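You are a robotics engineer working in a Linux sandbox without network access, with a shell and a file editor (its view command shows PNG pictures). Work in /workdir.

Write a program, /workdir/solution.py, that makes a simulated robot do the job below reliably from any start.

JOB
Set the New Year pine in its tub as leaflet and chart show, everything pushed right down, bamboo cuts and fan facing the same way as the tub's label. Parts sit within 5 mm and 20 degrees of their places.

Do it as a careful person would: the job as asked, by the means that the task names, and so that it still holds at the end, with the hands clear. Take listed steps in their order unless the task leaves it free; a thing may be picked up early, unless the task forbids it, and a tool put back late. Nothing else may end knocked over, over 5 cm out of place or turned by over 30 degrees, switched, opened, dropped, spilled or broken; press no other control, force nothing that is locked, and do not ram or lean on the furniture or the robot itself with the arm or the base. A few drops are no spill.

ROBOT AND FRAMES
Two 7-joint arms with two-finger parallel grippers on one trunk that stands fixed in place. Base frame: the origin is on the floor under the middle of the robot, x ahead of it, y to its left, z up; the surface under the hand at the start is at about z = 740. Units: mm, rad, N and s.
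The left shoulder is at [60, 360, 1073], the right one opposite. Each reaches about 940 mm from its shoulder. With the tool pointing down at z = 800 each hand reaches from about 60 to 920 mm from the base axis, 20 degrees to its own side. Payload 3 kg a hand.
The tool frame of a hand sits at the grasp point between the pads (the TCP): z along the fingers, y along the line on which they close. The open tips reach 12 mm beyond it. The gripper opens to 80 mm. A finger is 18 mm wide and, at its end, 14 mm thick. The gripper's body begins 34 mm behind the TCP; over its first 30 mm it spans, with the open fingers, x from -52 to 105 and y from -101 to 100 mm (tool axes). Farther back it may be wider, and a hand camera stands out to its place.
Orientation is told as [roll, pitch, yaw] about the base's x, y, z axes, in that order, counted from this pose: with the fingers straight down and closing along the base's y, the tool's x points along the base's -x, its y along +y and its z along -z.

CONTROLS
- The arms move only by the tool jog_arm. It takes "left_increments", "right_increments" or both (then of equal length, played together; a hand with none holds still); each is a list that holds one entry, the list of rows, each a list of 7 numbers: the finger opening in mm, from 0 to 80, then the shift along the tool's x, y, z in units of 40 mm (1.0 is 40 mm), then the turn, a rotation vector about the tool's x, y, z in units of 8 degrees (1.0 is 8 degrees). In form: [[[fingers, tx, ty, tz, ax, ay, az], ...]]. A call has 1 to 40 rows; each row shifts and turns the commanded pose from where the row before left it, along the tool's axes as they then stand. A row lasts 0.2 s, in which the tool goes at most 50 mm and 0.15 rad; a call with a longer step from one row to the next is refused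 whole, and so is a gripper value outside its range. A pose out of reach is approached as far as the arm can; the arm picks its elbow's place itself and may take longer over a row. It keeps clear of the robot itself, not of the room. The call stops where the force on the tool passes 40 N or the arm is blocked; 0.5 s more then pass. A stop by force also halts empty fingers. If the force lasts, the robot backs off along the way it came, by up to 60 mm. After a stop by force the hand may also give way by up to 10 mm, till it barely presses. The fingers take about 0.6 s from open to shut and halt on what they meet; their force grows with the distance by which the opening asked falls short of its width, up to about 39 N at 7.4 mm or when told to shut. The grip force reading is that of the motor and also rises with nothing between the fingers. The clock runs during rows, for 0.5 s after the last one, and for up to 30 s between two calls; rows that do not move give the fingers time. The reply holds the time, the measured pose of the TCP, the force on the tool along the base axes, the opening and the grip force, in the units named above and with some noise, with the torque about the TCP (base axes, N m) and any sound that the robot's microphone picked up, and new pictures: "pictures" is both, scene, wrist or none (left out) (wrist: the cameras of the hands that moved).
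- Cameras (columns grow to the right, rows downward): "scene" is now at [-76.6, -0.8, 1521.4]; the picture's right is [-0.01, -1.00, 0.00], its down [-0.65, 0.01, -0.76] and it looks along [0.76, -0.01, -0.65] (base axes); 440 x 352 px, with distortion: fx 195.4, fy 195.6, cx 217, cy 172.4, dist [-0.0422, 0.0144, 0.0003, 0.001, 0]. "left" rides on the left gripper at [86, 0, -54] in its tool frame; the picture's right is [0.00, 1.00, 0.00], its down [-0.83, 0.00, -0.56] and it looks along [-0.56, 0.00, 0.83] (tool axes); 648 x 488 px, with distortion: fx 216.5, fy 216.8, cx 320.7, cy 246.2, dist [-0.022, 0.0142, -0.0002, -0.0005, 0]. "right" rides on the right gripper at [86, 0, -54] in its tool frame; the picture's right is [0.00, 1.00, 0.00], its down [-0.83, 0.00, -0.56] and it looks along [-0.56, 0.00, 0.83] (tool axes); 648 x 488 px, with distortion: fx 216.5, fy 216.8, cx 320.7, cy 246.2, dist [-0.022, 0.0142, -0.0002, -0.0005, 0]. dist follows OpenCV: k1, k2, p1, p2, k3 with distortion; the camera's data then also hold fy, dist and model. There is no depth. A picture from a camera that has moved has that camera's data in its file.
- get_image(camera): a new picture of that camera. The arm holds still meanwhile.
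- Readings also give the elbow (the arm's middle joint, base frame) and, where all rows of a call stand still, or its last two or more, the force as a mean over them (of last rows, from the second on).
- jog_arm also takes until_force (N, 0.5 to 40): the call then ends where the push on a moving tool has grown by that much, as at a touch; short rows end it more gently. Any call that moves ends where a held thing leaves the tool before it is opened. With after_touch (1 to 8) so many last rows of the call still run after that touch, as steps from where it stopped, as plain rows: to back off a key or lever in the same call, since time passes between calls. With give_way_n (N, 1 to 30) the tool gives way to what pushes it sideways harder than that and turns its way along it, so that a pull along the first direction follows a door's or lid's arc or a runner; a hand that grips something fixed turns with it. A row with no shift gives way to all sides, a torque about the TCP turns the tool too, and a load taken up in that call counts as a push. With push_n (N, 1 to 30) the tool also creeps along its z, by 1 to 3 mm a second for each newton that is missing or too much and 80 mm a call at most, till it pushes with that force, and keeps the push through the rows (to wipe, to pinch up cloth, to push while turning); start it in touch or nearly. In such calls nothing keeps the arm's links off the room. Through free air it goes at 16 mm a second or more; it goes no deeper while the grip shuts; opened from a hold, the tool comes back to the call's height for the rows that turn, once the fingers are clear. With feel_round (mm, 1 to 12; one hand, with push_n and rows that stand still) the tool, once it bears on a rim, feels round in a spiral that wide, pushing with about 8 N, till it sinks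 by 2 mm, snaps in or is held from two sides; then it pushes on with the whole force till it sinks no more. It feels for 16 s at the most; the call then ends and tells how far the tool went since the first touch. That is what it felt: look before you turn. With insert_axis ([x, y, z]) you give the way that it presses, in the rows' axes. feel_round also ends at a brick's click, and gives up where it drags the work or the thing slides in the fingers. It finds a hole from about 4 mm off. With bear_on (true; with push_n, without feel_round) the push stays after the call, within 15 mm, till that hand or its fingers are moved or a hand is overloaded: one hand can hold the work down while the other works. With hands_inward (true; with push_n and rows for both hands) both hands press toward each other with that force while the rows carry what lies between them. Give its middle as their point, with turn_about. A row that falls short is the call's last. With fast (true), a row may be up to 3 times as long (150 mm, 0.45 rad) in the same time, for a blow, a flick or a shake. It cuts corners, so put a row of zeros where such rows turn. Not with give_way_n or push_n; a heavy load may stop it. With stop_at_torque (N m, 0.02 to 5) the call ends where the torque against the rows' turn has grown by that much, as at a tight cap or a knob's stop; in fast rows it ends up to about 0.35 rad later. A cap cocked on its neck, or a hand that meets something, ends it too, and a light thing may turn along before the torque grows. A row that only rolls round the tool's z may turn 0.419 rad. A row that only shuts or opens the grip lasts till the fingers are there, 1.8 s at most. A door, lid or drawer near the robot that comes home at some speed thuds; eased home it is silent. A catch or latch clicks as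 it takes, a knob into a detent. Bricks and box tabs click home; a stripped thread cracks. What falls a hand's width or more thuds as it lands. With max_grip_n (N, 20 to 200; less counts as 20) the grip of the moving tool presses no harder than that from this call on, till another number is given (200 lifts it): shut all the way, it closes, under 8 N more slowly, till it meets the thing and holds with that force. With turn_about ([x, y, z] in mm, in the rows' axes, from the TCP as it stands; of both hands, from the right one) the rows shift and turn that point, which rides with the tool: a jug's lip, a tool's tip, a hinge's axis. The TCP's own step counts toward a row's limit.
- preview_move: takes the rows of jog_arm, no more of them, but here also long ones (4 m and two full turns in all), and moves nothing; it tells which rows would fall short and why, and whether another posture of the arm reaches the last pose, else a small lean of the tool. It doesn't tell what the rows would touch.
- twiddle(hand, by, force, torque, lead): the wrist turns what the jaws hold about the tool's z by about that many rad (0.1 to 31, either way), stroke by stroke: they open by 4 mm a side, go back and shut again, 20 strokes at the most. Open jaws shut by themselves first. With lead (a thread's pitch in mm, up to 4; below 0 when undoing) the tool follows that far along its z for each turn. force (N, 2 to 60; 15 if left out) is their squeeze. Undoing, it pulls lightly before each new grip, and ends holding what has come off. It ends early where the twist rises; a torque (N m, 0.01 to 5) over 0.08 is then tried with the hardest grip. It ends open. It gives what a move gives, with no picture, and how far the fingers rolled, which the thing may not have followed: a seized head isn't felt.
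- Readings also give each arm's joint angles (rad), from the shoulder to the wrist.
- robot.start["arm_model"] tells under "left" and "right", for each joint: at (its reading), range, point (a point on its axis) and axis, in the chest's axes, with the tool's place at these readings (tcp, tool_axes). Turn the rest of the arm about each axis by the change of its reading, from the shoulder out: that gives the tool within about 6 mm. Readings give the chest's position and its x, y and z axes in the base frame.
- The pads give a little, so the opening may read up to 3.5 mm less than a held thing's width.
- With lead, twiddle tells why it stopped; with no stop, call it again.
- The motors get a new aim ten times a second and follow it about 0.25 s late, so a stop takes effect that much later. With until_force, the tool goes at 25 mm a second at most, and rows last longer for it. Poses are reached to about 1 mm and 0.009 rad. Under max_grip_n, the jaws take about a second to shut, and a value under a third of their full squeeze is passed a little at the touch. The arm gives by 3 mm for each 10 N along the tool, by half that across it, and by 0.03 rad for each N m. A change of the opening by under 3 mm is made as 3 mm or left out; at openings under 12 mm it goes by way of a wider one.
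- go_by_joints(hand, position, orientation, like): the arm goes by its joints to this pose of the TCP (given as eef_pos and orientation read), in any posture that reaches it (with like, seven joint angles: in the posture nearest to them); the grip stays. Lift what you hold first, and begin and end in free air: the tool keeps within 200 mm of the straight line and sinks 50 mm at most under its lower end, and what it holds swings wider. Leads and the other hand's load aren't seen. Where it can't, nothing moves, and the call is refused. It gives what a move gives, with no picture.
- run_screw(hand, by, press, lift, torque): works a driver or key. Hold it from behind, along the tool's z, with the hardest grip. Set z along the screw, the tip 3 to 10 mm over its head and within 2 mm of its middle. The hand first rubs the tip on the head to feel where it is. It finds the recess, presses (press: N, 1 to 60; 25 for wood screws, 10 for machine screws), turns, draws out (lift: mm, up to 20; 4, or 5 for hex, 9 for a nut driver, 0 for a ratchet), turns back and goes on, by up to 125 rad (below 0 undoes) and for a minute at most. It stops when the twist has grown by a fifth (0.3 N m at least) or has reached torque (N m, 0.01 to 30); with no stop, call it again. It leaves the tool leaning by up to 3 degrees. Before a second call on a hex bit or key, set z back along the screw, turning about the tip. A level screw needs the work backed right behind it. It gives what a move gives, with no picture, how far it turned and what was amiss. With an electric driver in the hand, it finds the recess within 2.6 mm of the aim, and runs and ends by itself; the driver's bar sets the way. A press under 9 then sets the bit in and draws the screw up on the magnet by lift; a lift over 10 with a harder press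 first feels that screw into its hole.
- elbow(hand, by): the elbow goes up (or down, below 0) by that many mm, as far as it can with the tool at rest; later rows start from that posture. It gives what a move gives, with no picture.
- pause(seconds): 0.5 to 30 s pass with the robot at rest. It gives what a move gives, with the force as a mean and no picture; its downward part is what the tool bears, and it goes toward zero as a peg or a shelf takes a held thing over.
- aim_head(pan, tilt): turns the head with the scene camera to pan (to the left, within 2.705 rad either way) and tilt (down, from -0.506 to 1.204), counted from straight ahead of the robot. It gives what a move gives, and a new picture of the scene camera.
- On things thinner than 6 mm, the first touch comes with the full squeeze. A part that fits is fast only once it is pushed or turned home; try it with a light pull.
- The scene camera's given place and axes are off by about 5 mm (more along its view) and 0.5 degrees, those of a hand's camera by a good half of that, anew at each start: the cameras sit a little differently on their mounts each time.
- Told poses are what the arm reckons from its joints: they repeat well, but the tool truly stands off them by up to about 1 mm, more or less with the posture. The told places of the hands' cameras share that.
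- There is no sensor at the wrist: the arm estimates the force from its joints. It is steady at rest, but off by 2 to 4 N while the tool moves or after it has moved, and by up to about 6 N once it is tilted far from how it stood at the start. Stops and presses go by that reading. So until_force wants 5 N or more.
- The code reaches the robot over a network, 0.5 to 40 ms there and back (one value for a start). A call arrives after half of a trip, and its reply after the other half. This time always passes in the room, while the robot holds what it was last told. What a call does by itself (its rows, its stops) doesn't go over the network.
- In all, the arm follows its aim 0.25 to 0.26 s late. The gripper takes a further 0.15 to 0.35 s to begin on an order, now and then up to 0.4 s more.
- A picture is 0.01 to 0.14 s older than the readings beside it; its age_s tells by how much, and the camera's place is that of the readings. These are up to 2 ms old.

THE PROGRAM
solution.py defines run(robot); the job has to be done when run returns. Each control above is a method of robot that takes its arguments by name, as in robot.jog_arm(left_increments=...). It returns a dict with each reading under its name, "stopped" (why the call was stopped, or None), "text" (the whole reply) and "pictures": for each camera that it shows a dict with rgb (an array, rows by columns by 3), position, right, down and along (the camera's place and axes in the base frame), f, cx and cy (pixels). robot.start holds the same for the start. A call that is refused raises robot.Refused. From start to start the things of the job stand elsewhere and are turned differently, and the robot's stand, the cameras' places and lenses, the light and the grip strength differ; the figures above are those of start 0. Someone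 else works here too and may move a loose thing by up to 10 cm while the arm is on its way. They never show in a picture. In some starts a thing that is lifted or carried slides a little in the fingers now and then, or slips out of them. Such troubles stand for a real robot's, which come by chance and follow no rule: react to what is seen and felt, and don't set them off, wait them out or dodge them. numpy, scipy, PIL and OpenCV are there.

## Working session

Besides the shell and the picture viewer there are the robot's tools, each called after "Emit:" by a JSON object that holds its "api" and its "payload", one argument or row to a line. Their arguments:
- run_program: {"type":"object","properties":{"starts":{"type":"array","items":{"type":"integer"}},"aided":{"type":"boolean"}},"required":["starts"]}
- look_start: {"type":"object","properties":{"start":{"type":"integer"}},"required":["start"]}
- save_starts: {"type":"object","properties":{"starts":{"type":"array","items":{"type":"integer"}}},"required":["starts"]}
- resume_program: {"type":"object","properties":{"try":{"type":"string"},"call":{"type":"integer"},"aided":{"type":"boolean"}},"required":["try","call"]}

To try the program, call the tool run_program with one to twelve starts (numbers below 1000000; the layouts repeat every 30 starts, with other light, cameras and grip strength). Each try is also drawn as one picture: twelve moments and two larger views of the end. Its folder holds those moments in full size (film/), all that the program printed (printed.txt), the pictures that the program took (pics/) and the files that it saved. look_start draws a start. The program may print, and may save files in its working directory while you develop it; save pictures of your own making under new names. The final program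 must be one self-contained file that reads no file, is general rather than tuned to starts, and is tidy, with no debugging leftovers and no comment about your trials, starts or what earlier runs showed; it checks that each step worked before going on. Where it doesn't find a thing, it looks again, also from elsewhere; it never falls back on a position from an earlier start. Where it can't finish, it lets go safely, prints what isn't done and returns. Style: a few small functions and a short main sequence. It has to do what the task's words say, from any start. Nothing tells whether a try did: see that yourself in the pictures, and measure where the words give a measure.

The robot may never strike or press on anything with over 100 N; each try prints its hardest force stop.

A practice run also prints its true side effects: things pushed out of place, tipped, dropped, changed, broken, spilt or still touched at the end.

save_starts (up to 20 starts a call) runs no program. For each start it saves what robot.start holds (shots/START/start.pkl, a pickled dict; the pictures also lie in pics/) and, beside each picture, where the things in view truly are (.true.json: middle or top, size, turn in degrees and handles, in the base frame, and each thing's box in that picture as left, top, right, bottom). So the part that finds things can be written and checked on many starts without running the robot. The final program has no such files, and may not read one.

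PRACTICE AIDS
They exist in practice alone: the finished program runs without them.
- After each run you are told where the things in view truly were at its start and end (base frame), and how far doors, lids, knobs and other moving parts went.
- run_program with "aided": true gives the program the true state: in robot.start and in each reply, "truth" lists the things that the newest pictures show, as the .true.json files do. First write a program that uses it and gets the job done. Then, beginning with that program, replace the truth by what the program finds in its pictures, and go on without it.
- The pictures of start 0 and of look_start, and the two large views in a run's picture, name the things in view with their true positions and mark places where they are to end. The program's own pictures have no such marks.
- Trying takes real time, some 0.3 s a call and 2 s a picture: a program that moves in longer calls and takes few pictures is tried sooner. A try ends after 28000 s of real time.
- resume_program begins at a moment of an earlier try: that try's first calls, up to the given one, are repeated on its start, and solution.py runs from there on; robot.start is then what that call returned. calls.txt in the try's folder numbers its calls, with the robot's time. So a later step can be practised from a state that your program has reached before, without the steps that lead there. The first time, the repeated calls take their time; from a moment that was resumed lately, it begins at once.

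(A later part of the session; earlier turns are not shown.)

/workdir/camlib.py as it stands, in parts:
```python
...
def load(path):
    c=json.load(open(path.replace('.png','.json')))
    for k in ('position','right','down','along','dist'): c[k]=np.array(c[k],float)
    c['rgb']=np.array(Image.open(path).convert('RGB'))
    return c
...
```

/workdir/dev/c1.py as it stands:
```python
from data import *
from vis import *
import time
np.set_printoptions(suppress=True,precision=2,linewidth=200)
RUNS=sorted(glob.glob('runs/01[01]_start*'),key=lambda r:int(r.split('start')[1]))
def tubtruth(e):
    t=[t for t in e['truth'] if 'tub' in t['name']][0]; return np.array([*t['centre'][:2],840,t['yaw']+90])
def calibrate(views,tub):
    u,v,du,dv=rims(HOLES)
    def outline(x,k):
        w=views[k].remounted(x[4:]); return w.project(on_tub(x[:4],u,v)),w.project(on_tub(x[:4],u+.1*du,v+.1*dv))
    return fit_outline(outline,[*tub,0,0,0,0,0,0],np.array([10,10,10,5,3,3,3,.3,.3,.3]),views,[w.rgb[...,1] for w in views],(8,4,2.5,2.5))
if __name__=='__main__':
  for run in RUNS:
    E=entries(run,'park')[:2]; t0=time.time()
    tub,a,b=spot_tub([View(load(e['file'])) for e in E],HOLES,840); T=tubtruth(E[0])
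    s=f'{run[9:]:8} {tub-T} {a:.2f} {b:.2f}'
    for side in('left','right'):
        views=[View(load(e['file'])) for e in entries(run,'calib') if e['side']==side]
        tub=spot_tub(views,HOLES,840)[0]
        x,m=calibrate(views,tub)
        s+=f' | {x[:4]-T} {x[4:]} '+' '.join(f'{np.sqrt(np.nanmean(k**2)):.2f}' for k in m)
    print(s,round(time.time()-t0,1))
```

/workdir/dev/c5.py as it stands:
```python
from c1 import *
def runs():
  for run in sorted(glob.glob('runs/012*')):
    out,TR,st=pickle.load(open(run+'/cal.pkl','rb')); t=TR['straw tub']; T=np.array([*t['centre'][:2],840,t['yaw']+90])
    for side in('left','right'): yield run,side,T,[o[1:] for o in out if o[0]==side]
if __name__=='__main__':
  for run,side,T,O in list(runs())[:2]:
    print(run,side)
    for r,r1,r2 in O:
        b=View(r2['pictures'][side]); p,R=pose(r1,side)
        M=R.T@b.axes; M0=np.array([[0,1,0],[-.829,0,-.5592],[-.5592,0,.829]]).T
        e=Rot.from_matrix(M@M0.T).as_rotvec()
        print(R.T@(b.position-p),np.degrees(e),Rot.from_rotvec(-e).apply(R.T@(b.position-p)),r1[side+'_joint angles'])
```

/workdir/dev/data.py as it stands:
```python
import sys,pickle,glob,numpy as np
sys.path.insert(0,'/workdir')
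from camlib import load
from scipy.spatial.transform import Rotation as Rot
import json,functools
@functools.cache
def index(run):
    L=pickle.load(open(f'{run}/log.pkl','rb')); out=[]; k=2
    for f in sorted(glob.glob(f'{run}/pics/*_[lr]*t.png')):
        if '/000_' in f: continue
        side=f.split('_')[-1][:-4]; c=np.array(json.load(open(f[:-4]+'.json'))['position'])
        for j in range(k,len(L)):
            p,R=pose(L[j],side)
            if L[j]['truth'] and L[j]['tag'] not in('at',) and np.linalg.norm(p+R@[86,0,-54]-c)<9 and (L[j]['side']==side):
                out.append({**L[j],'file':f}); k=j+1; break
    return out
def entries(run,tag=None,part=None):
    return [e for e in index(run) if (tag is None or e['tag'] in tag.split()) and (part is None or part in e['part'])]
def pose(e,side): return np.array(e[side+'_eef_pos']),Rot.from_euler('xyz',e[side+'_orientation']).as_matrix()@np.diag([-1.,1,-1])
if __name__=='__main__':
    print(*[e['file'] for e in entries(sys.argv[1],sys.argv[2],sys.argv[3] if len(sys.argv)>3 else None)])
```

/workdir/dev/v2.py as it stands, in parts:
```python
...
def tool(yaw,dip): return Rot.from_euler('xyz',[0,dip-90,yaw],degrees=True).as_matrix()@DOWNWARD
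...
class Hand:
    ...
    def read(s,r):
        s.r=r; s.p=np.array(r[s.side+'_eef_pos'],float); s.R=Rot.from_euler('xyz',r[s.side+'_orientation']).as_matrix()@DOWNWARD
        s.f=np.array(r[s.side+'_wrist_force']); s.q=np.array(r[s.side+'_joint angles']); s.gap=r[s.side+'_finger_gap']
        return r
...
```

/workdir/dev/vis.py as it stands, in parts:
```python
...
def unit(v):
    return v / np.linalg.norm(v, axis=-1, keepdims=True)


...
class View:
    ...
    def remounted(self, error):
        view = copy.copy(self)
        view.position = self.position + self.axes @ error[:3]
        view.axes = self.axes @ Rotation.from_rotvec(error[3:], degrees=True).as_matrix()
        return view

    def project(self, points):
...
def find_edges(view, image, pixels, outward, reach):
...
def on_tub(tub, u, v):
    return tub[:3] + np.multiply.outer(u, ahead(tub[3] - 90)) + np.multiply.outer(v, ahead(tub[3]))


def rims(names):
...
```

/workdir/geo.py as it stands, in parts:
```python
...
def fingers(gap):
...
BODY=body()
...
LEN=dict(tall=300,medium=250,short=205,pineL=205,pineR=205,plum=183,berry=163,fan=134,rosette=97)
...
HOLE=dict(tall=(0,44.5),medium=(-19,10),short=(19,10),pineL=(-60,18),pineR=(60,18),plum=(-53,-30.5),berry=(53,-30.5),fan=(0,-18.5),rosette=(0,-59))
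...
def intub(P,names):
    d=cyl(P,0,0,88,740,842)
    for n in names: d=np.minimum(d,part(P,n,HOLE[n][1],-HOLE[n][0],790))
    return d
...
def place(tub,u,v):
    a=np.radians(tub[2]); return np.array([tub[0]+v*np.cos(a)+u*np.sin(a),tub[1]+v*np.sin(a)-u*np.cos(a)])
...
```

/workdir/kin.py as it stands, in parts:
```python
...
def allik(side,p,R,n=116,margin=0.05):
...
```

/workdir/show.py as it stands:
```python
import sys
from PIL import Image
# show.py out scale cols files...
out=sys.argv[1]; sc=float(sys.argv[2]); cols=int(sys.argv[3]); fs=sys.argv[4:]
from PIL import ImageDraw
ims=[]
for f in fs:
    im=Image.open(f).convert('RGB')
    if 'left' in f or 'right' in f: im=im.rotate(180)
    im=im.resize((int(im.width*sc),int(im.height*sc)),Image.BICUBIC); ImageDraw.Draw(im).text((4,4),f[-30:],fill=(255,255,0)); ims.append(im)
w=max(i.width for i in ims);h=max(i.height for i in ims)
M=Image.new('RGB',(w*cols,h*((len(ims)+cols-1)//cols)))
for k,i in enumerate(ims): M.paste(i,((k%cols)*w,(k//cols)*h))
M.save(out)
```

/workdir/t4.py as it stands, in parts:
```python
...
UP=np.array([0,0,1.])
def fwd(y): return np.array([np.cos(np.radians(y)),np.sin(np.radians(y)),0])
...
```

```bash
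cd /workdir && cat > dev/c6.py <<'E'
from c5 import *
for run,side,T,O in runs():
    A=[];B=[];rv=[]
    for r,r1,r2 in O:
        b=View(r2['pictures'][side]); p,R=pose(r1,side)
        A.append(np.c_[R,np.eye(3)]); B.append(b.position-p); rv.append((R,b.axes))
    A=np.vstack(A);B=np.concatenate(B); x=np.linalg.lstsq(A,B,rcond=None)[0]
    M0=np.array([[0,1,0],[-.829,0,-.5592],[-.5592,0,.829]]).T
    f=lambda y:np.concatenate([np.degrees(Rot.from_matrix((Rot.from_rotvec(y[:3],degrees=True).as_matrix()@R@Rot.from_rotvec(y[3:],degrees=True).as_matrix()@M0).T@C).as_rotvec()) for R,C in rv])
    y=least_squares(f,np.zeros(6))
    print(run,side,x,np.std(A@x-B).round(2),y.x,np.std(y.fun).round(3))
    # bundle adjust
    views=[View(r2['pictures'][side]) for r,r1,r2 in O]
    x,m=calibrate(views,T); print('   BA10',x[:4]-T,x[4:],np.array([np.sqrt(np.nanmean(k**2)) for k in m]))
    x,m=calibrate(views[:3],T); print('   BA3 ',x[:4]-T,x[4:],np.array([np.sqrt(np.nanmean(k**2)) for k in m]))
E
python dev/c6.py
```

```text
runs/012_start13 left [ 86.26   0.14 -54.4    0.42  -0.54   0.55] 0.16 [-0.07 -0.04  0.07  0.03 -0.24  0.05] 0.031
   BA10 [ 0.17 -2.21  0.49  0.2 ] [ 0.68  1.04  2.08 -0.07 -0.13  0.05] [0.54 0.37 0.52 0.56 0.36 0.32 0.66 0.24 0.23 0.59]
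   BA3  [ 0.25 -2.02  0.33  0.31] [ 0.93  1.19  2.35  0.02 -0.11 -0.07] [0.51 0.35 0.5 ]
runs/012_start13 right [ 86.37   0.01 -54.19  -0.52   0.59  -1.02] 0.13 [-0.07 -0.02  0.01  0.02 -0.22 -0.01] 0.03
   BA10 [-0.2   0.95 -1.49  0.17] [-3.03 -0.6   0.89  0.08  0.45  0.01] [0.45 0.36 0.46 0.38 0.33 0.5  0.39 0.43 0.4  0.5 ]
   BA3  [-0.32  1.2  -2.07  0.27] [-2.82 -1.65  0.92 -0.1   0.5  -0.08] [0.44 0.32 0.38]
runs/012_start14 left [ 86.3    0.1  -53.93  -0.29   0.12   0.91] 0.12 [ 0.01 -0.02 -0.08  0.   -0.21  0.  ] 0.035
   BA10 [-1.62 -0.93 -0.92 -0.1 ] [-2.76  0.63  4.43  0.11  0.26  0.11] [0.42 0.3  0.36 0.46 0.31 0.33 0.38 0.37 0.38 0.47]
   BA3  [-1.55 -0.99 -0.71 -0.08] [-1.87  0.1   4.32 -0.08  0.05 -0.06] [0.4  0.29 0.37]
runs/012_start14 right [ 86.26  -0.01 -54.12   0.63  -0.31  -1.01] 0.13 [ 0.01 -0.02 -0.13 -0.05 -0.23 -0.05] 0.03
   BA10 [ 0.54 -0.72 -1.6   0.39] [-0.29  2.71 -2.46  0.29  0.14 -0.33] [0.53 0.37 0.42 0.37 0.33 0.78 1.07 0.58 0.41 0.48]
   BA3  [ 0.92 -0.79 -1.85  0.49] [-1.25  1.52 -2.81 -0.08  0.32 -0.26] [0.46 0.31 0.4 ]
runs/012_start8 left [ 86.4    0.11 -53.83   0.19  -0.53   1.16] 0.11 [ 0.05 -0.08 -0.04 -0.01 -0.18 -0.01] 0.032
   BA10 [0.59 0.87 1.27 0.5 ] [ 0.62  0.41 -3.79 -0.39  0.24 -0.13] [0.39 0.33 0.4  0.45 0.32 0.42 0.58 0.39 0.37 0.47]
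   BA3  [0.57 0.89 1.23 0.46] [ 0.75  0.55 -3.65 -0.33  0.22 -0.14] [0.39 0.33 0.4 ]
runs/012_start8 right [ 86.8    0.14 -53.87  -0.41   0.49  -1.37] 0.19 [ 0.07 -0.05 -0.08 -0.02 -0.22 -0.05] 0.033
   BA10 [-0.67  0.96 -1.84  0.43] [ 3.27  3.66  2.54 -0.42  0.57  0.12] [0.43 0.35 0.47 0.41 0.35 0.4  0.51 0.45 0.41 0.46]
   BA3  [-0.73  1.21 -2.11  0.53] [ 3.62  3.07  2.48 -0.54  0.59  0.02] [0.41 0.33 0.43]
```

```bash
cd /workdir
cat > dev/c7.py <<'E'
from c5 import *
M0=np.array([[0,1,0],[-.829,0,-.5592],[-.5592,0,.829]]).T
def fromtcp(r1,r2,side):
    w=View(r2['pictures'][side]); p,R=pose(r1,side); w.position=p+R@[86.3,.1,-54.1]; w.axes=R@Rot.from_rotvec([0,-.22,0],degrees=True).as_matrix()@Rot.from_matrix(M0).as_matrix(); return w
def sethole(h):
    tv,mu,mv,pu,pv,fv,rv,bu,bv,rb,rs=h
    HOLES.update({'tall':(0,tv,rb),'medium':(-mu,mv,rb),'short':(mu,mv,rb),'left pine':(-pu,pv,rs),'right pine':(pu,pv,rs),'fan':(0,fv,0),'rosette':(0,rv,rs),'berry':(bu,bv,rs),'plum':(-bu,bv,rs)})
h0=np.array([46,18.5,12,59,20,-16,-56,52,-28,15.6,6.7])
if __name__=='__main__':
 for mode in (0,1):
  D=[]; sethole(h0); u,v,du,dv=rims(HOLES)
  for run,side,T,O in runs():
    views=[fromtcp(r1,r2,side) if mode else View(r2['pictures'][side]) for r,r1,r2 in O]
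    x,m=calibrate(views,T); obs=[]
    for w0 in views:
        w=w0.remounted(x[4:]); px=w.project(on_tub(x[:4],u,v)); o=unit(w.project(on_tub(x[:4],u+.1*du,v+.1*dv))-px)[:,::-1]*[1,-1]
        obs.append((w0,o,*find_edges(w,w.rgb[...,1],px,o,3)))
    D.append((T,x,obs))
  def res(x,split=False):
    sethole(np.r_[x[:11]]); u,v,du,dv=rims(HOLES); out=[]
    for k,(T,_,obs) in enumerate(D):
        y=x[11+11*k:22+11*k]
        out.append([wt*(((w.remounted(y[4:10]).project(on_tub(y[:4],u,v))-found)*o).sum(1)+y[10]) for w,o,found,wt in obs])
    return out if split else np.r_[np.concatenate(sum(out,[])),10*(x[0]+x[6]+10)]
  x=least_squares(res,np.r_[h0,np.concatenate([np.r_[d[1],0] for d in D])],loss='soft_l1',f_scale=.4,max_nfev=12,x_scale='jac').x
  print(x[:11])
  for k,(d,r) in enumerate(zip(D,res(x,True))):
    y=x[11+11*k:22+11*k]; print(y[:4]-d[0],y[4:],np.array([np.sqrt(np.mean(q**2)) for q in r]))
E
time python dev/c7.py
```

```text
[ 46.03  18.51  12.01  59.03  20.01 -15.98 -56.03  52.02 -28.01  15.81   6.81]
[ 0.2  -2.19  1.06  0.2 ] [ 0.43  1.13  2.27 -0.12 -0.07  0.08  0.01] [0.26 0.16 0.22 0.2  0.15 0.23 0.28 0.15 0.21 0.25]
[-0.12  0.95 -0.6   0.19] [-2.99 -0.11  1.19  0.08  0.46 -0.02 -0.34] [0.22 0.19 0.29 0.18 0.15 0.25 0.27 0.25 0.21 0.27]
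[-1.6  -0.88 -0.27 -0.07] [-3.02  0.91  4.69  0.11  0.32  0.16 -0.27] [0.2  0.14 0.18 0.24 0.16 0.29 0.19 0.22 0.23 0.2 ]
[ 0.63 -0.66 -0.85  0.34] [-0.25  2.54 -2.12  0.18  0.13 -0.29 -0.3 ] [0.35 0.25 0.28 0.21 0.23 0.57 0.7  0.47 0.27 0.28]
[0.63 0.78 1.79 0.5 ] [ 0.84  0.57 -3.49 -0.4   0.2  -0.21 -0.26] [0.16 0.13 0.18 0.22 0.21 0.32 0.16 0.28 0.22 0.23]
[-0.66  0.96 -1.26  0.43] [ 3.43  4.16  2.84 -0.36  0.55  0.08 -0.36] [0.2  0.17 0.25 0.21 0.15 0.2  0.18 0.24 0.22 0.18]
[ 46.05  18.52  12.02  59.07  20.02 -15.98 -56.05  52.07 -28.02  15.81   6.81]
[-0.17 -1.5   0.49  0.14] [ 0.62  1.36  2.   -0.19 -0.12  0.09  0.01] [0.2  0.14 0.22 0.22 0.13 0.18 0.23 0.2  0.18 0.24]
[ 0.24  0.56 -0.51  0.21] [-3.49 -0.22  1.31  0.22  0.55 -0.03 -0.33] [0.28 0.16 0.23 0.26 0.15 0.21 0.37 0.21 0.21 0.3 ]
[-1.29 -1.13 -1.43 -0.01] [-3.03  1.14  4.84  0.2   0.26  0.1  -0.28] [0.27 0.19 0.25 0.29 0.16 0.17 0.39 0.22 0.19 0.25]
[ 0.03 -0.23  0.2   0.36] [-0.    2.23 -2.08  0.06  0.04 -0.3  -0.31] [0.35 0.35 0.28 0.22 0.25 0.61 0.41 0.32 0.27 0.28]
[0.23 0.96 0.44 0.58] [ 0.01 -0.27 -3.61 -0.53  0.33 -0.14 -0.26] [0.24 0.16 0.23 0.24 0.16 0.24 0.1  0.19 0.2  0.26]
[-0.17 -0.02 -0.34  0.63] [ 2.91  3.81  2.86 -0.3   0.64  0.   -0.35] [0.19 0.18 0.24 0.24 0.18 0.2  0.17 0.27 0.22 0.25]
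real	0m16.306s
user	0m26.691s
sys	0m0.358s
```

```bash
cd /workdir
cat geo.py t5.py; sed -n 1,60p kin.py
```

```text
from kin import *
def boxpts(lo,hi,s=4):
    ax=[np.linspace(a,b,max(2,int((b-a)/s)+1)) for a,b in zip(lo,hi)]
    G=np.stack(np.meshgrid(*ax,indexing='ij'),-1).reshape(-1,3)
    return G[((G==np.array(lo))|(G==np.array(hi))).any(1)]
def fingers(gap):
    P=[]
    for z in np.arange(12,-35,-2.):
        out=14 if z>-4 else min(26,14+(-4-z)*12/18); inn=0 if z>-5 else min(11,(-5-z)*0.3)
        w=9 if z>-5 else 10.5
        for x in (-w,-w/2,0,w/2,w):
            for y in np.linspace(inn,out,5):
                P+= [[x,gap/2+y,z],[x,-gap/2-y,z]]
    return np.array(P)
def body():
    B=boxpts([-1,-101,-115],[1,101,-34],1.0); B=B[np.random.RandomState(0).rand(len(B))<0]
    P=[]
    for b in (34,40,50,60,75,92,110,122):
        w=np.interp(b,[34,40,92,122],[17,20,31,22])
        for y in np.linspace(-102,102,35):
            ww=w if abs(y)<40 else np.interp(abs(y),[40,102],[w,min(w,20)])
            for x in (np.linspace(-ww,ww,7) if b==34 or abs(y)>101 else (-ww,ww)): P.append([x,y,-b])
    P=[np.array(P),boxpts([-52,-13,-80],[-29,13,-44],6)]
    c=boxpts([-12,-14,-12],[12,14,12],8)@Ry(np.array(-0.59)).T+[92,0,-64]; P.append(c)
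    P.append(np.linspace([25,0,-93],[82,0,-72],8))
    t=np.linspace(0,2*np.pi,24,endpoint=False)
    for b,r in ((107,45),(130,45),(160,45),(190,47),(220,48),(255,45)): P.append(np.c_[r*np.cos(t),r*np.sin(t),-b+0*t])
    for b in (115,150):
        for r in (60,88):
            for s in (-25,25): P.append([[-r*.707+s*.707,-r*.707-s*.707,-b]])
    return np.vstack(P)
BODY=body()
def cyl(P,x,y,r,z0,z1):
    a=np.hypot(P[...,0]-x,P[...,1]-y)-r; b=np.maximum(z0-P[...,2],P[...,2]-z1)
    return np.where((a>0)&(b>0),np.hypot(a,b),np.maximum(a,b))
def box(P,lo,hi):
    d=np.maximum(np.array(lo)-P,P-np.array(hi)); return np.linalg.norm(np.maximum(d,0),axis=-1)+np.minimum(d.max(-1),0)
LEN=dict(tall=300,medium=250,short=205,pineL=205,pineR=205,plum=183,berry=163,fan=134,rosette=97)
WID=dict(tall=30,medium=30,short=30,pineL=40,pineR=40,plum=35,berry=34,fan=12,rosette=48)
HOLE=dict(tall=(0,44.5),medium=(-19,10),short=(19,10),pineL=(-60,18),pineR=(60,18),plum=(-53,-30.5),berry=(53,-30.5),fan=(0,-18.5),rosette=(0,-59))
HOME=dict(tall=(770,360),medium=(770,200),short=(770,280),pineL=(770,-200),pineR=(770,-360),plum=(770,-280),berry=(630,-220),fan=(630,220),rosette=(630,-320))
def part(P,n,x,y,z):
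    "frame with +x = back"
    L=LEN[n]
    if n in('tall','medium','short'):
        return np.maximum(cyl(P,x,y,15,z,z+L),(P[...,2]-(z+L-26)-(P[...,0]-x)*52/30)*0.5)
    if n=='fan': return np.minimum(box(P,[x-2.5,y-6,z],[x+2.5,y+6,z+90]),np.maximum(box(P,[x-2.5,y-32,z+88],[x+2.5,y+32,z+134]),(np.abs(P[...,1]-y)-6-(P[...,2]-z-88))*.7))
    if n=='rosette': return np.minimum(cyl(P,x,y,6,z,z+80),cyl(P,x,y,24,z+72,z+97))
    return np.minimum(cyl(P,x,y,6,z,z+100),cyl(P,x,y,{'berry':18.5}.get(n,WID[n]/2),z+100,z+L))
def intub(P,names):
    d=cyl(P,0,0,88,740,842)
    for n in names: d=np.minimum(d,part(P,n,HOLE[n][1],-HOLE[n][0],790))
    return d
def handclear(n,names,h,yaw,dip,up=0,back=0,gap=None):
    R=tool(yaw,dip); f=np.array([np.cos(np.radians(yaw)),np.sin(np.radians(yaw)),0])
    p=np.array([HOLE[n][1],-HOLE[n][0],790+LEN[n]-h+up])-back*f
    F=fingers((gap or WID[n])+6)@R.T+p; B=BODY@R.T+p
    own=part(B,n,HOLE[n][1],-HOLE[n][0],790+up).min()
    return min(intub(np.vstack([F,B]),names).min(),own)
def place(tub,u,v):
    a=np.radians(tub[2]); return np.array([tub[0]+v*np.cos(a)+u*np.sin(a),tub[1]+v*np.sin(a)-u*np.cos(a)])
def nsol(side,p,R):
    Q=allik(side,p,R,n=58,margin=0.08)
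    Q=Q[(Q[:,3]>0.75)&(np.abs(Q[:,1])<1.45)&(np.abs(Q[:,0])<1.7)]
    return len(Q)
TUBS=[(x,y,a) for x in (690,775) for y in (-55,45) for a in (-36,-12,12,36)]
from t4 import *
placed={k:k for k in ('tall','short','medium')}
for h,dip in ((22,50),(18,55),(18,60),(16,65)):
  out=[]
  for ya in (0,5,10,20,30):
    w=[]
    for tub in [(692,-52,-35),(773,-52,-35),(692,-52,35),(730,-60,0)]:
        R=tool(ya,dip); G=np.array([770,-200,748+205-h])-3*fwd(ya); look=G-45*fwd(ya)+45*UP
        w.append(sweep([(look,R),(G,R)],64,None,tub,['plum','berry','rosette'],placed)[:2])
    out.append((ya,min(w)))
  print(h,dip,out, round(part(BODY@R.T+G-[770,-200,748],'pineR',0,0,0).min(),1))
import numpy as np
from scipy.spatial.transform import Rotation as Rot
LO=np.array([-2.86234,-1.72788,-2.86234,0.10472,-2.86234,-0.57596,-3.64774]);HI=np.array([2.86234,1.72788,2.86234,3.03687,2.86234,3.12414,2.07694])
R0=np.diag([-1.,1,-1])
def ori(roll=0,pitch=0,yaw=0): return Rot.from_euler('xyz',[roll,pitch,yaw],degrees=True).as_matrix()@R0
def rot(a,t):
    K=np.array([[0,-a[2],a[1]],[a[2],0,-a[0]],[-a[1],a[0],0]]); return np.eye(3)+np.sin(t)*K+(1-np.cos(t))*K@K
# zero posture: arm straight up, tool up
PTS=np.array([[0,0,0],[0,0,0],[0,0,316],[82.5,0,316],[0,0,700],[0,0,700],[-88,0,700]],float)
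def axes(side):
    s=-1 if side=='left' else 1
    return np.array([[0,0,s],[0,1,0],[0,0,s],[0,1,0],[0,0,s],[0,1,0],[0,0,s]],float)
def fk(side,q):
    A=axes(side); R=np.eye(3); t=np.array([60,360 if side=='left' else -360,1073.]); P=[];X=[];Rs=[]
    for a,p,th in zip(A,PTS,q):
        P.append(R@p+t);X.append(R@a); Rn=R@rot(a,th); t=t+R@p-Rn@p; R=Rn; Rs.append(R)
    return R@[-88,0,907]+t,R,np.array(P),np.array(X),Rs
def ik(side,p,R,q0,it=60,bias=None):
    q=np.array(q0,float)
    for i in range(it):
        t,Rt,P,X,_=fk(side,q)
        e=np.r_[(p-t)/300,Rot.from_matrix(R@Rt.T).as_rotvec()]
        if np.linalg.norm(e)<1e-4 and (bias is None or i>it-10): return q
        J=np.vstack([np.cross(X,t-P).T/300,X.T])
        Ji=J.T@np.linalg.inv(J@J.T+1e-4*np.eye(6))
        d=Ji@e
        if bias is not None and i<it-12: d+=(np.eye(7)-Ji@J)@(bias-q)*0.3
        d*=min(1,0.3/np.abs(d).max()); q=np.clip(q+d,LO,HI)
    return None
if __name__=='__main__':
    for side,q,p in [('left',[0.094,-0.168,0.063,2.3,0.012,1.011,0.148],[539.6,283.5,1057.0]),('right',[0.175,-0.026,0.117,2.075,0.003,1.093,0.29],[577.7,-203.8,1079.9]),('left',[-1.033,0.14,1.065,2.351,-2.107,0.133,2.04],[598.1,281.1,973.5]),('right',[0.656,-0.408,-0.276,2.257,0.709,1.058,-1.478],[479.8,-102.1,1223.])]:
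        t,R,P,X,_=fk(side,q); print((t-p).round(1),np.degrees(Rot.from_matrix(R@R0.T).as_euler('xyz')).round(1),P[3].round())
def tool(yaw,dip,flip=False):
    R=ori(0,dip-90,yaw)
    return R@np.diag([-1.,-1,1]) if flip else R
def Ry(t):
    c,s,o,z=np.cos(t),np.sin(t),np.ones_like(t),np.zeros_like(t); return np.stack([np.stack([c,z,s],-1),np.stack([z,o,z],-1),np.stack([-s,z,c],-1)],-2)
def Rz(t):
    c,s,o,z=np.cos(t),np.sin(t),np.ones_like(t),np.zeros_like(t); return np.stack([np.stack([c,-s,z],-1),np.stack([s,c,z],-1),np.stack([z,z,o],-1)],-2)
def wrap(a): return (a+np.pi)%(2*np.pi)-np.pi
def allik(side,p,R,n=116,margin=0.05):
    s=-1 if side=='left' else 1
    S=np.array([60,-360*s,1073.]); q7=np.linspace(LO[6],HI[6],n)
    R6=R@Rz(-s*q7); W=np.array(p)-207*R[:,2]+88*R6[:,:,0]; v=W-S; d=np.linalg.norm(v,axis=1)
    a,b=np.hypot(82.5,316),np.hypot(82.5,384); out=[]
    with np.errstate(invalid='ignore'):
        q4=np.arctan2(82.5,316)+np.arctan2(82.5,384)+np.arccos((d*d-a*a-b*b)/(2*a*b))
        v4=Ry(-q4)@np.array([82.5,0,316])+[-82.5,0,384]
        v6=np.einsum('nij,ni->nj',R6,v)
        for sg in (1,-1):
            q6=wrap(np.arctan2(-v6[:,0],v6[:,2])+sg*np.arccos(v4[:,2]/np.hypot(v6[:,0],v6[:,2])))
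            R5=R6@Ry(-q6); v5=np.einsum('nij,ni->nj',R5,v)
            t5=wrap(np.arctan2(v4[:,1],v4[:,0])-np.arctan2(v5[:,1],v5[:,0]))
            R3=R5@Rz(-t5)@Ry(-q4)
            q2=np.arccos(R3[:,2,2]); t1=np.arctan2(R3[:,1,2],R3[:,0,2]); t3=np.arctan2(R3[:,2,1],-R3[:,2,0])
            out.append(np.stack([s*t1,q2,s*t3,q4,s*t5,q6,q7],1))
            out.append(np.stack([s*wrap(t1+np.pi),-q2,s*wrap(t3+np.pi),q4,s*t5,q6,q7],1))
    Q=np.vstack(out); return Q[((Q>LO+margin)&(Q<HI-margin)).all(1)]
```

```bash
cd /workdir && python show.py v.png 0.66 3 $(python dev/data.py runs/011_start6 'look' | cut -d' ' -f1-12)
```

```text
(no output)
```

View /workdir/v.png

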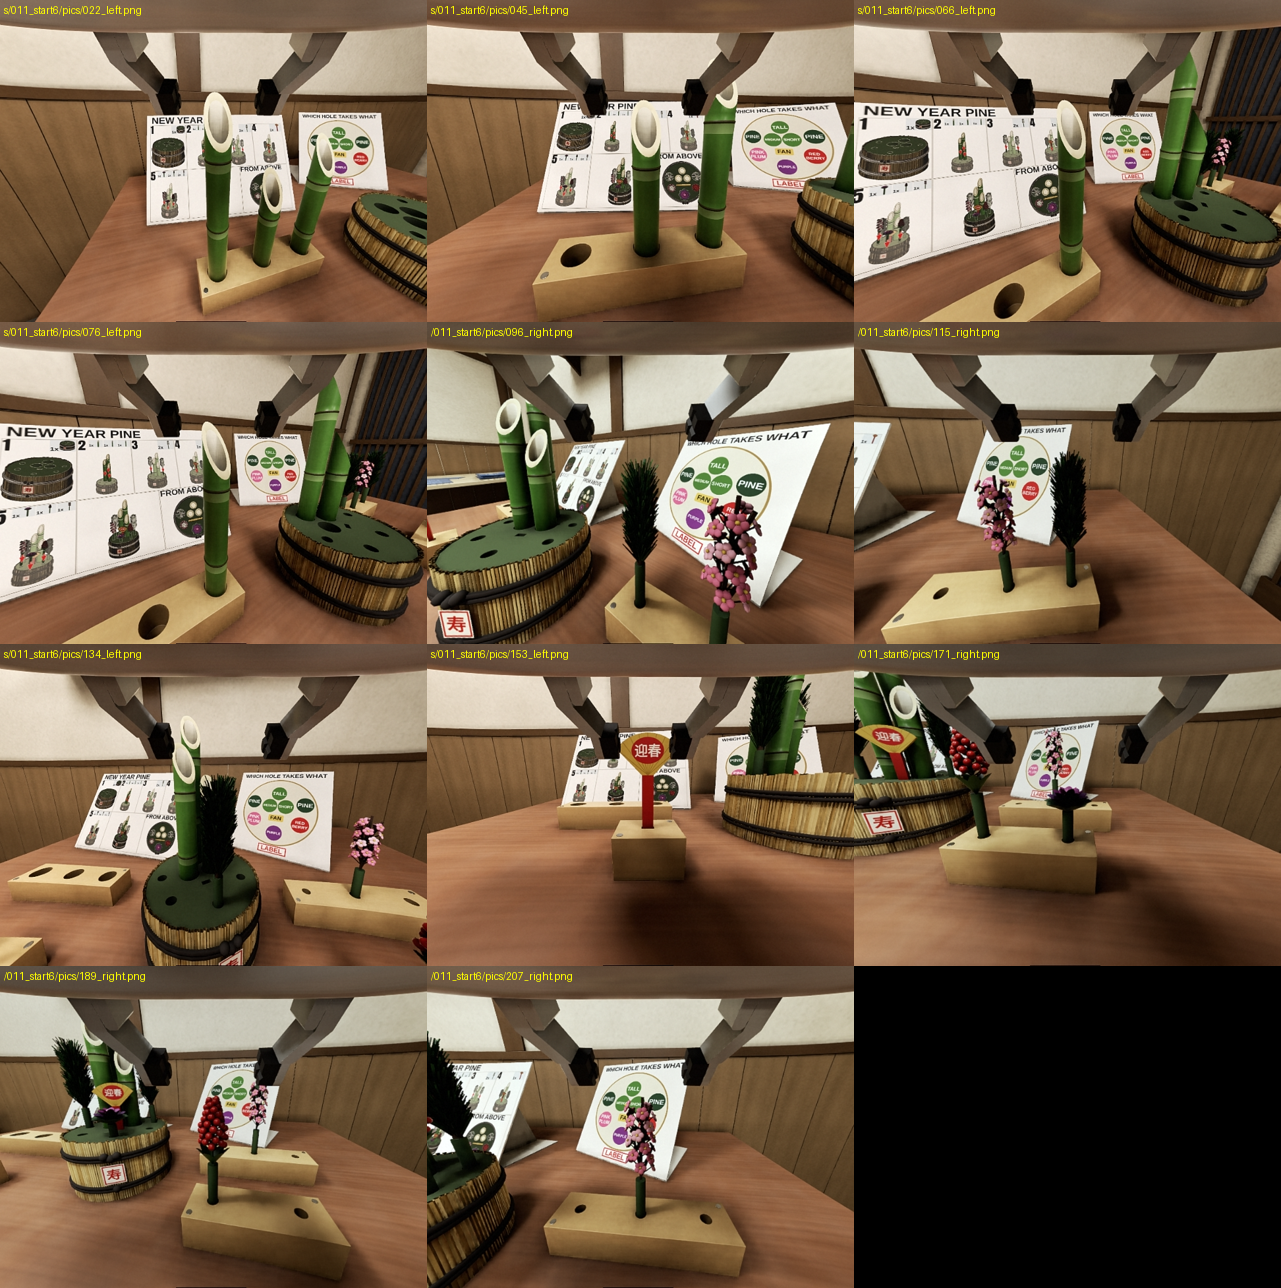

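```bash
cd /workdir && cat t4.py
```

```text
from geo import *
import geo,sys
HOLE.update(tall=(0,46),medium=(-19,12),short=(19,12),pineL=(-60,20),pineR=(60,20),plum=(-52,-28),berry=(52,-28),fan=(0,-16),rosette=(0,-56))
HOME.update(pineR=(770,-200),pineL=(770,-360))
UP=np.array([0,0,1.])
def fwd(y): return np.array([np.cos(np.radians(y)),np.sin(np.radians(y)),0])
BLOCKS=[([748,165,740],[792,395,782]),([600,195,740],[660,245,782]),([748,-385,740],[792,-175,782]),([605,-350,740],[655,-190,782]),([517,-620,700],[1250,620,740])]
def world(P,tub,athome,placed):
    a=np.radians(tub[2]); Q=(P-[tub[0],tub[1],0])@Rz(np.array(a))
    D={'tub':cyl(Q,0,0,88,740,840).min()}
    for n,hn in placed.items(): D[n+'*']=part(Q,n,HOLE[hn][1],-HOLE[hn][0],790).min()
    for n in athome: D[n]=part(P,n,*HOME[n],748).min()
    D['block']=min(box(P,*b).min() for b in BLOCKS)
    return D
def sweep(way,gap,held,tub,athome,placed):
    worst=(99,''); H=np.vstack([fingers(gap)[::2],BODY])
    for k,((p0,R0_),(p1,R1)) in enumerate(zip(way,way[1:])):
        rv=Rot.from_matrix(R0_.T@R1).as_rotvec(); n=int(max(np.linalg.norm(p1-p0)/12,np.linalg.norm(rv)/.08,1))
        for t in np.linspace(0,1,n+1):
            R=R0_@Rot.from_rotvec(rv*t).as_matrix(); p=p0+(p1-p0)*t
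            P=(H if held is None else np.vstack([H,held]))@R.T+p
            D=world(P,tub,athome,placed); m=min(D,key=D.get)
            if D[m]<worst[0]: worst=(round(D[m],1),m,k,round(t,1))
    return worst
def heldpts(n,h,back,dip):
    t=np.linspace(0,6.28,10); P=[]
    for z in np.linspace(0,LEN[n],14):
        r=15 if WID[n]==30 else 6 if z<95 and not(n=='rosette' and z>70) else 3 if n=='fan' else WID[n]/2
        P+=list(np.c_[back+r*np.cos(t),r*np.sin(t),0*t+z-LEN[n]+h])
    return np.array(P)@tool(0,dip)
# name side h dip back pickyaw placeyaw hole
STEPS=[('tall','left',50,55,3,-15,-15,'tall'),('short','left',54,45,4,-8,-8,'short'),('medium','left',48,50,3,-30,-30,'medium'),
('pineR','right',22,45,3,-8,52,'pineR'),('pineL','right',22,50,3,10,20,'rosette'),('pineL','left',22,50,3,-20,-58,'pineL'),
('fan','left',60,45,6,0,0,'fan'),('rosette','right',10,50,2,10,0,'rosette'),('berry','right',22,50,2,10,20,'berry'),('plum','right',22,50,2,0,12,'plum')]
TUBS=[(x,y,a) for x in (692,773) for y in (-52,42) for a in (-35,0,35)]
if __name__=='__main__':
  athome=list(HOME); placed={}
  for n,side,h,dip,back,y0,y1,hn in STEPS:
    sg=1 if side=='left' else -1
    staged=n in placed
    if staged: del placed[n]
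    else: athome.remove(n)
    res={}
    for tub in TUBS:
        park=(np.array([480,330*sg,1150.]),tool(0,60))
        ya=y0+(tub[2] if staged else 0)
        foot=np.array([*place(tub,*HOLE['rosette']),790]) if staged else np.array([*HOME[n],748.])
        R=tool(ya,dip); G=foot+(LEN[n]-h)*UP-back*fwd(ya); look=G-45*fwd(ya)+45*UP
        r={'pick':sweep([park,(np.r_[look[:2]-40*fwd(ya)[:2],max(look[2]+40,1060)],R),(look,R),(G,R)],WID[n]+24,None,tub,athome,placed)}
        r['self']=(round(part(np.vstack([BODY@R.T+G-foot]),n,0,0,0).min(),1),)
        hp=heldpts(n,h,back,dip); up=(LEN[n]-h)*UP
        top=G+((900 if side=='left' else 965)-foot[2])*UP
        yb=y1+tub[2]; R2=tool(yb,dip); T=np.array([*place(tub,*HOLE[hn]),840])+up-back*fwd(yb)
        insp=(np.array([530,150*sg,880])+up,tool(0,dip))
        r['lift']=sweep([(G,R),(top,R)],WID[n],None,tub,athome,placed)
        r['carry']=sweep([(top,R),(np.r_[540,top[1:]],R),insp,(T-70*fwd(yb)+40*UP,R2),(T+25*UP,R2)],WID[n],hp,tub,athome,placed)
        r['down']=sweep([(T+25*UP,R2),(T-50*UP,R2)],WID[n],None,tub,athome,placed)
        off=T-50*UP-60*R2[:,2]
        r['off']=sweep([(T-50*UP,R2),(off,R2),(np.r_[off[:2]-70*fwd(yb)[:2],max(off[2]+30,1060)],R2),park],WID[n]+16,None,tub,athome,placed)
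        r['ik']=(min(nsol(side,p,R2) for p in (T+25*UP,T-50*UP,T-70*fwd(yb)+40*UP)),)
        r['ikpick']=(min(nsol(side,p,R) for p in (G,top)),)
        for k,v in r.items():
            if k not in res or v[0]<res[k][0][0]: res[k]=(v,tub)
    print(n,side,'|',' | '.join(f'{k} {" ".join(map(str,v[0]))}'+(f' {v[1]}' if v[0][0]<4 else '') for k,v in res.items()))
    placed[n]=hn
```

```bash
cd /workdir && cat > t6.py <<'E'
import re,sys
s=open('t4.py').read()
s=s.replace("tall=(0,46),medium=(-19,12),short=(19,12),pineL=(-60,20),pineR=(60,20)","tall=(0,46),medium=(-18.5,12),short=(18.5,12),pineL=(-59,20),pineR=(59,20)")
s=re.sub(r"STEPS=\[.*?\)\]\n",sys.argv[1]+"\n",s,flags=re.S)
s=s.replace("insp,(T-70*fwd(yb)+40*UP,R2),","insp,(T-70*fwd(yb)+60*UP+45*sg*fwd(yb+90),R2),").replace("T-70*fwd(yb)+40*UP","T-70*fwd(yb)+60*UP+45*sg*fwd(yb+90)")
exec(s)
E
time python t6.py "STEPS=[('tall','left',52,59,4,-15,-15,'tall'),('short','left',54,45,4,-8,-8,'short'),('medium','left',50,52,3,-30,-30,'medium'),('pineR','right',22,49,3,35,52,'pineR'),('pineL','right',22,50,3,-5,20,'rosette'),('pineL','left',22,49,3,-25,-58,'pineL'),('fan','left',60,45,6,0,0,'fan'),('rosette','right',10,50,2,5,0,'rosette'),('berry','right',22,50,2,10,20,'berry'),('plum','right',22,50,2,5,12,'plum')]"
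```

```text
tall left | pick 66.9 medium 2 1.0 | self 7.7 | lift 66.9 medium 0 0.0 | carry 25.0 tub 3 1.0 | down 72.8 medium 0 1.0 | off 72.8 medium 0 0.0 | ik 0 (773, -52, 35) | ikpick 15
short left | pick 12.2 medium 2 1.0 | self 14.9 | lift 12.2 medium 0 0.1 | carry 5.3 tall* 3 1.0 | down 5.3 tall* 0 1.0 | off 5.2 tall* 0 0.0 | ik 6 | ikpick 23
medium left | pick 37.4 tall* 2 1.0 | self 6.7 | lift 37.4 tall* 0 0.0 | carry 8.4 short* 3 1.0 | down 14.8 tall* 0 1.0 | off 14.8 tall* 0 0.0 | ik 9 | ikpick 15
pineR right | pick 14.5 plum 2 1.0 | self 6.4 | lift 14.5 plum 0 0.0 | carry 6.8 short* 3 1.0 | down 3.3 short* 0 1.0 (692, -52, -35) | off 6.4 short* 0 0.0 | ik 0 (773, -52, 35) | ikpick 15
pineL right | pick 13.1 plum 2 1.0 | self 6.3 | lift 20.2 plum 0 0.0 | carry 25.0 tub 3 1.0 | down 45.6 pineR* 0 1.0 | off 45.6 pineR* 0 0.0 | ik 13 | ikpick 15
pineL left | pick 27.1 medium* 2 1.0 | self 6.4 | lift 28.7 medium* 0 0.2 | carry 6.3 medium* 3 1.0 | down 12.4 medium* 0 1.0 | off 12.4 medium* 0 0.0 | ik 0 (773, -52, -35) | ikpick 13
fan left | pick 25.2 block 2 1.0 | self 4.1 | lift 25.2 block 0 0.0 | carry 4.2 medium* 3 1.0 | down 4.2 medium* 0 0.0 | off 4.2 medium* 0 0.0 | ik 8 | ikpick 25
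rosette right | pick 1.2 berry 2 1.0 (692, -52, -35) | self 12.2 | lift 1.2 berry 0 0.2 (692, -52, -35) | carry 20.6 fan* 3 1.0 | down 12.5 berry 0 1.0 | off 12.4 berry 0 0.5 | ik 9 | ikpick 26
berry right | pick 51.8 rosette* 2 1.0 | self 6.7 | lift 51.8 rosette* 0 0.0 | carry 12.1 pineR* 3 1.0 | down 5.0 fan* 0 1.0 | off 7.2 fan* 0 0.0 | ik 15 | ikpick 23
plum right | pick 47.7 pineR* 2 1.0 | self 7.5 | lift 47.7 pineR* 0 0.0 | carry -2.8 rosette* 3 0.6 (692, -52, -35) | down 13.1 berry* 0 1.0 | off 13.1 berry* 0 0.0 | ik 6 | ikpick 17
real	0m32.120s
user	0m32.111s
sys	0m0.042s
```

```bash
cd /workdir && cat > t7.py <<'E'
from t4 import *
HOLE.update(pineL=(-59,20),pineR=(59,20))
def bestq4(side,p,R):
    Q=allik(side,p,R,n=116,margin=0.03); return round(Q[:,3].max(),2) if len(Q) else None
for n,side,h,y1,dips in (('tall','left',52,-15,(50,55,57,59)),('pineR','right',22,52,(45,47,49)),('pineL','left',22,-58,(45,47,49))):
    for dip in dips:
        out=[]
        for tub in [(773,-52,35),(773,-52,-35),(773,42,35),(773,42,-35),(773,0,0)]:
            yb=y1+tub[2]; R=tool(yb,dip); T=np.array([*place(tub,*HOLE[n]),840])+(LEN[n]-h)*UP
            out.append([bestq4(side,T+z*UP,R) for z in (60,15,-50)])
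        print(n,dip,out)
E
python t7.py; grep -h "straw tub" -m1 -A0 /dev/null; python - <<'E'
import glob,json
for s in sorted(glob.glob('/workdir/shots/*'),key=lambda s:int(s.split('/')[-1])):
    f=glob.glob(s+'/pics/*scene.true.json')[0]; d=json.load(open(f)); d=d if isinstance(d,list) else d.get('things',d)
    t=[t for t in d if 'tub' in t['name']][0]; print(s.split('/')[-1],t['centre'][:2],t['yaw']+90,end=' | ')
E
```

```text
tall 50 [[np.float64(0.83), np.float64(0.98), np.float64(1.09)], [np.float64(0.95), np.float64(1.06), np.float64(1.15)], [np.float64(1.28), np.float64(1.36), np.float64(1.43)], [np.float64(1.28), np.float64(1.35), np.float64(1.42)], [np.float64(1.25), np.float64(1.32), np.float64(1.39)]]
tall 55 [[np.float64(0.57), np.float64(0.85), np.float64(1.0)], [np.float64(0.75), np.float64(0.92), np.float64(1.05)], [np.float64(1.19), np.float64(1.28), np.float64(1.37)], [np.float64(1.18), np.float64(1.27), np.float64(1.35)], [np.float64(1.14), np.float64(1.23), np.float64(1.31)]]
tall 57 [[None, np.float64(0.78), np.float64(0.96)], [np.float64(0.59), np.float64(0.85), np.float64(0.99)], [np.float64(1.15), np.float64(1.25), np.float64(1.35)], [np.float64(1.13), np.float64(1.23), np.float64(1.32)], [np.float64(1.09), np.float64(1.19), np.float64(1.28)]]
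tall 59 [[None, np.float64(0.69), np.float64(0.91)], [None, np.float64(0.75), np.float64(0.94)], [np.float64(1.11), np.float64(1.22), np.float64(1.32)], [np.float64(1.08), np.float64(1.19), np.float64(1.28)], [np.float64(1.03), np.float64(1.14), np.float64(1.24)]]
pineR 45 [[np.float64(1.01), np.float64(1.08), np.float64(1.14)], [np.float64(1.92), np.float64(1.95), np.float64(1.96)], [np.float64(0.7), np.float64(0.83), np.float64(0.91)], [np.float64(1.76), np.float64(1.79), np.float64(1.79)], [np.float64(1.6), np.float64(1.64), np.float64(1.65)]]
pineR 47 [[np.float64(0.98), np.float64(1.06), np.float64(1.12)], [np.float64(1.91), np.float64(1.93), np.float64(1.95)], [np.float64(0.63), np.float64(0.8), np.float64(0.89)], [np.float64(1.74), np.float64(1.77), np.float64(1.78)], [np.float64(1.58), np.float64(1.62), np.float64(1.64)]]
pineR 49 [[np.float64(0.96), np.float64(1.05), np.float64(1.11)], [np.float64(1.89), np.float64(1.92), np.float64(1.93)], [None, np.float64(0.75), np.float64(0.86)], [np.float64(1.72), np.float64(1.75), np.float64(1.77)], [np.float64(1.56), np.float64(1.6), np.float64(1.62)]]
pineL 45 [[np.float64(1.74), np.float64(1.77), np.float64(1.78)], [None, None, np.float64(0.58)], [np.float64(1.91), np.float64(1.94), np.float64(1.94)], [np.float64(0.79), np.float64(0.9), np.float64(0.98)], [np.float64(1.56), np.float64(1.6), np.float64(1.62)]]
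pineL 47 [[np.float64(1.72), np.float64(1.75), np.float64(1.77)], [None, None, None], [np.float64(1.89), np.float64(1.92), np.float64(1.93)], [np.float64(0.76), np.float64(0.88), np.float64(0.97)], [np.float64(1.54), np.float64(1.58), np.float64(1.6)]]
pineL 49 [[np.float64(1.7), np.float64(1.73), np.float64(1.75)], [None, None, None], [np.float64(1.87), np.float64(1.9), np.float64(1.92)], [np.float64(0.72), np.float64(0.86), np.float64(0.96)], [np.float64(1.52), np.float64(1.56), np.float64(1.59)]]
0 [756.0, -9.0] 21.0 | 1 [700.0, 25.0] 1.0 | 2 [755.0, -22.0] -31.0 | 3 [739.0, -30.0] 11.0 | 4 [757.0, 31.0] 10.0 | 5 [701.0, 27.0] 34.0 | 6 [724.0, -18.0] 31.0 | 7 [695.0, -21.0] -8.0 | 8 [736.0, -19.0] -33.0 | 9 [768.0, -19.0] 30.0 | 10 [770.0, -3.0] -30.0 | 11 [735.0, -50.0] 15.0 | 12 [760.0, -3.0] -6.0 | 13 [717.0, -18.0] -11.0 | 14 [703.0, -1.0] 5.0 | 15 [695.0, -20.0] 14.0 | 16 [705.0, 13.0] 13.0 | 17 [766.0, -25.0] 27.0 | 18 [725.0, 38.0] -4.0 | 19 [721.0, 15.0] -26.0 | 
```

```bash
cd /workdir && cat > t7.py <<'E'
from t4 import *
HOLE.update(pineL=(-59,20),pineR=(59,20),medium=(-18.5,12),short=(18.5,12))
def bestq4(side,p,R):
    Q=allik(side,p,R,n=116,margin=0.03); return round(float(Q[:,3].max()),2) if len(Q) else None
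for n,side,h,ys in (('pineR','right',22,(56,52,48,44)),('pineL','left',22,(-58,-54,-50,-46,-42))):
  for dip in (45,47,50):
    for y1 in ys:
        out=[]
        for tub in ([(773,-52,-35),(773,-25,-35),(750,-52,-35),(773,-52,-25)] if side=='left' else [(773,45,35)]):
            yb=y1+tub[2]; R=tool(yb,dip); T=np.array([*place(tub,*HOLE[n]),840])+(LEN[n]-h)*UP
            out.append(bestq4(side,T+20*UP,R))
        c=min(intub(np.vstack([fingers(g),BODY])@tool(y1,dip).T+[HOLE[n][1],-HOLE[n][0],790+LEN[n]-h+up]-3*fwd(y1),['tall','medium','short']).min() for up,g in((0,56),(35,40),(70,40)))
        print(n,dip,y1,out,round(c,1))
E
python t7.py
```

```text
pineR 45 56 [0.59] 8.3
pineR 45 52 [0.81] 6.8
pineR 45 48 [0.93] 5.2
pineR 45 44 [1.02] 3.5
pineR 47 56 [None] 8.2
pineR 47 52 [0.77] 6.6
pineR 47 48 [0.9] 5.0
pineR 47 44 [0.99] 3.3
pineR 50 56 [None] 7.9
pineR 50 52 [0.69] 6.3
pineR 50 48 [0.84] 4.7
pineR 50 44 [0.94] 3.0
pineL 45 -58 [None, 0.61, 0.9, 1.01] 3.3
pineL 45 -54 [0.68, 0.83, 1.0, 1.09] 1.3
pineL 45 -50 [0.85, 0.95, 1.09, 1.16] -1.0
pineL 45 -46 [0.96, 1.04, 1.16, 1.21] -3.2
pineL 45 -42 [1.04, 1.12, 1.22, 1.26] -5.7
pineL 47 -58 [None, 0.51, 0.87, 0.98] 3.3
pineL 47 -54 [0.61, 0.79, 0.98, 1.06] 1.3
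pineL 47 -50 [0.81, 0.92, 1.07, 1.13] -0.9
pineL 47 -46 [0.92, 1.01, 1.14, 1.19] -3.1
pineL 47 -42 [1.01, 1.09, 1.2, 1.24] -5.6
pineL 50 -58 [None, None, 0.82, 0.94] 3.5
pineL 50 -54 [None, 0.73, 0.94, 1.02] 1.5
pineL 50 -50 [0.73, 0.87, 1.03, 1.09] -0.7
pineL 50 -46 [0.87, 0.97, 1.1, 1.15] -3.0
pineL 50 -42 [0.96, 1.05, 1.16, 1.19] -5.4
```

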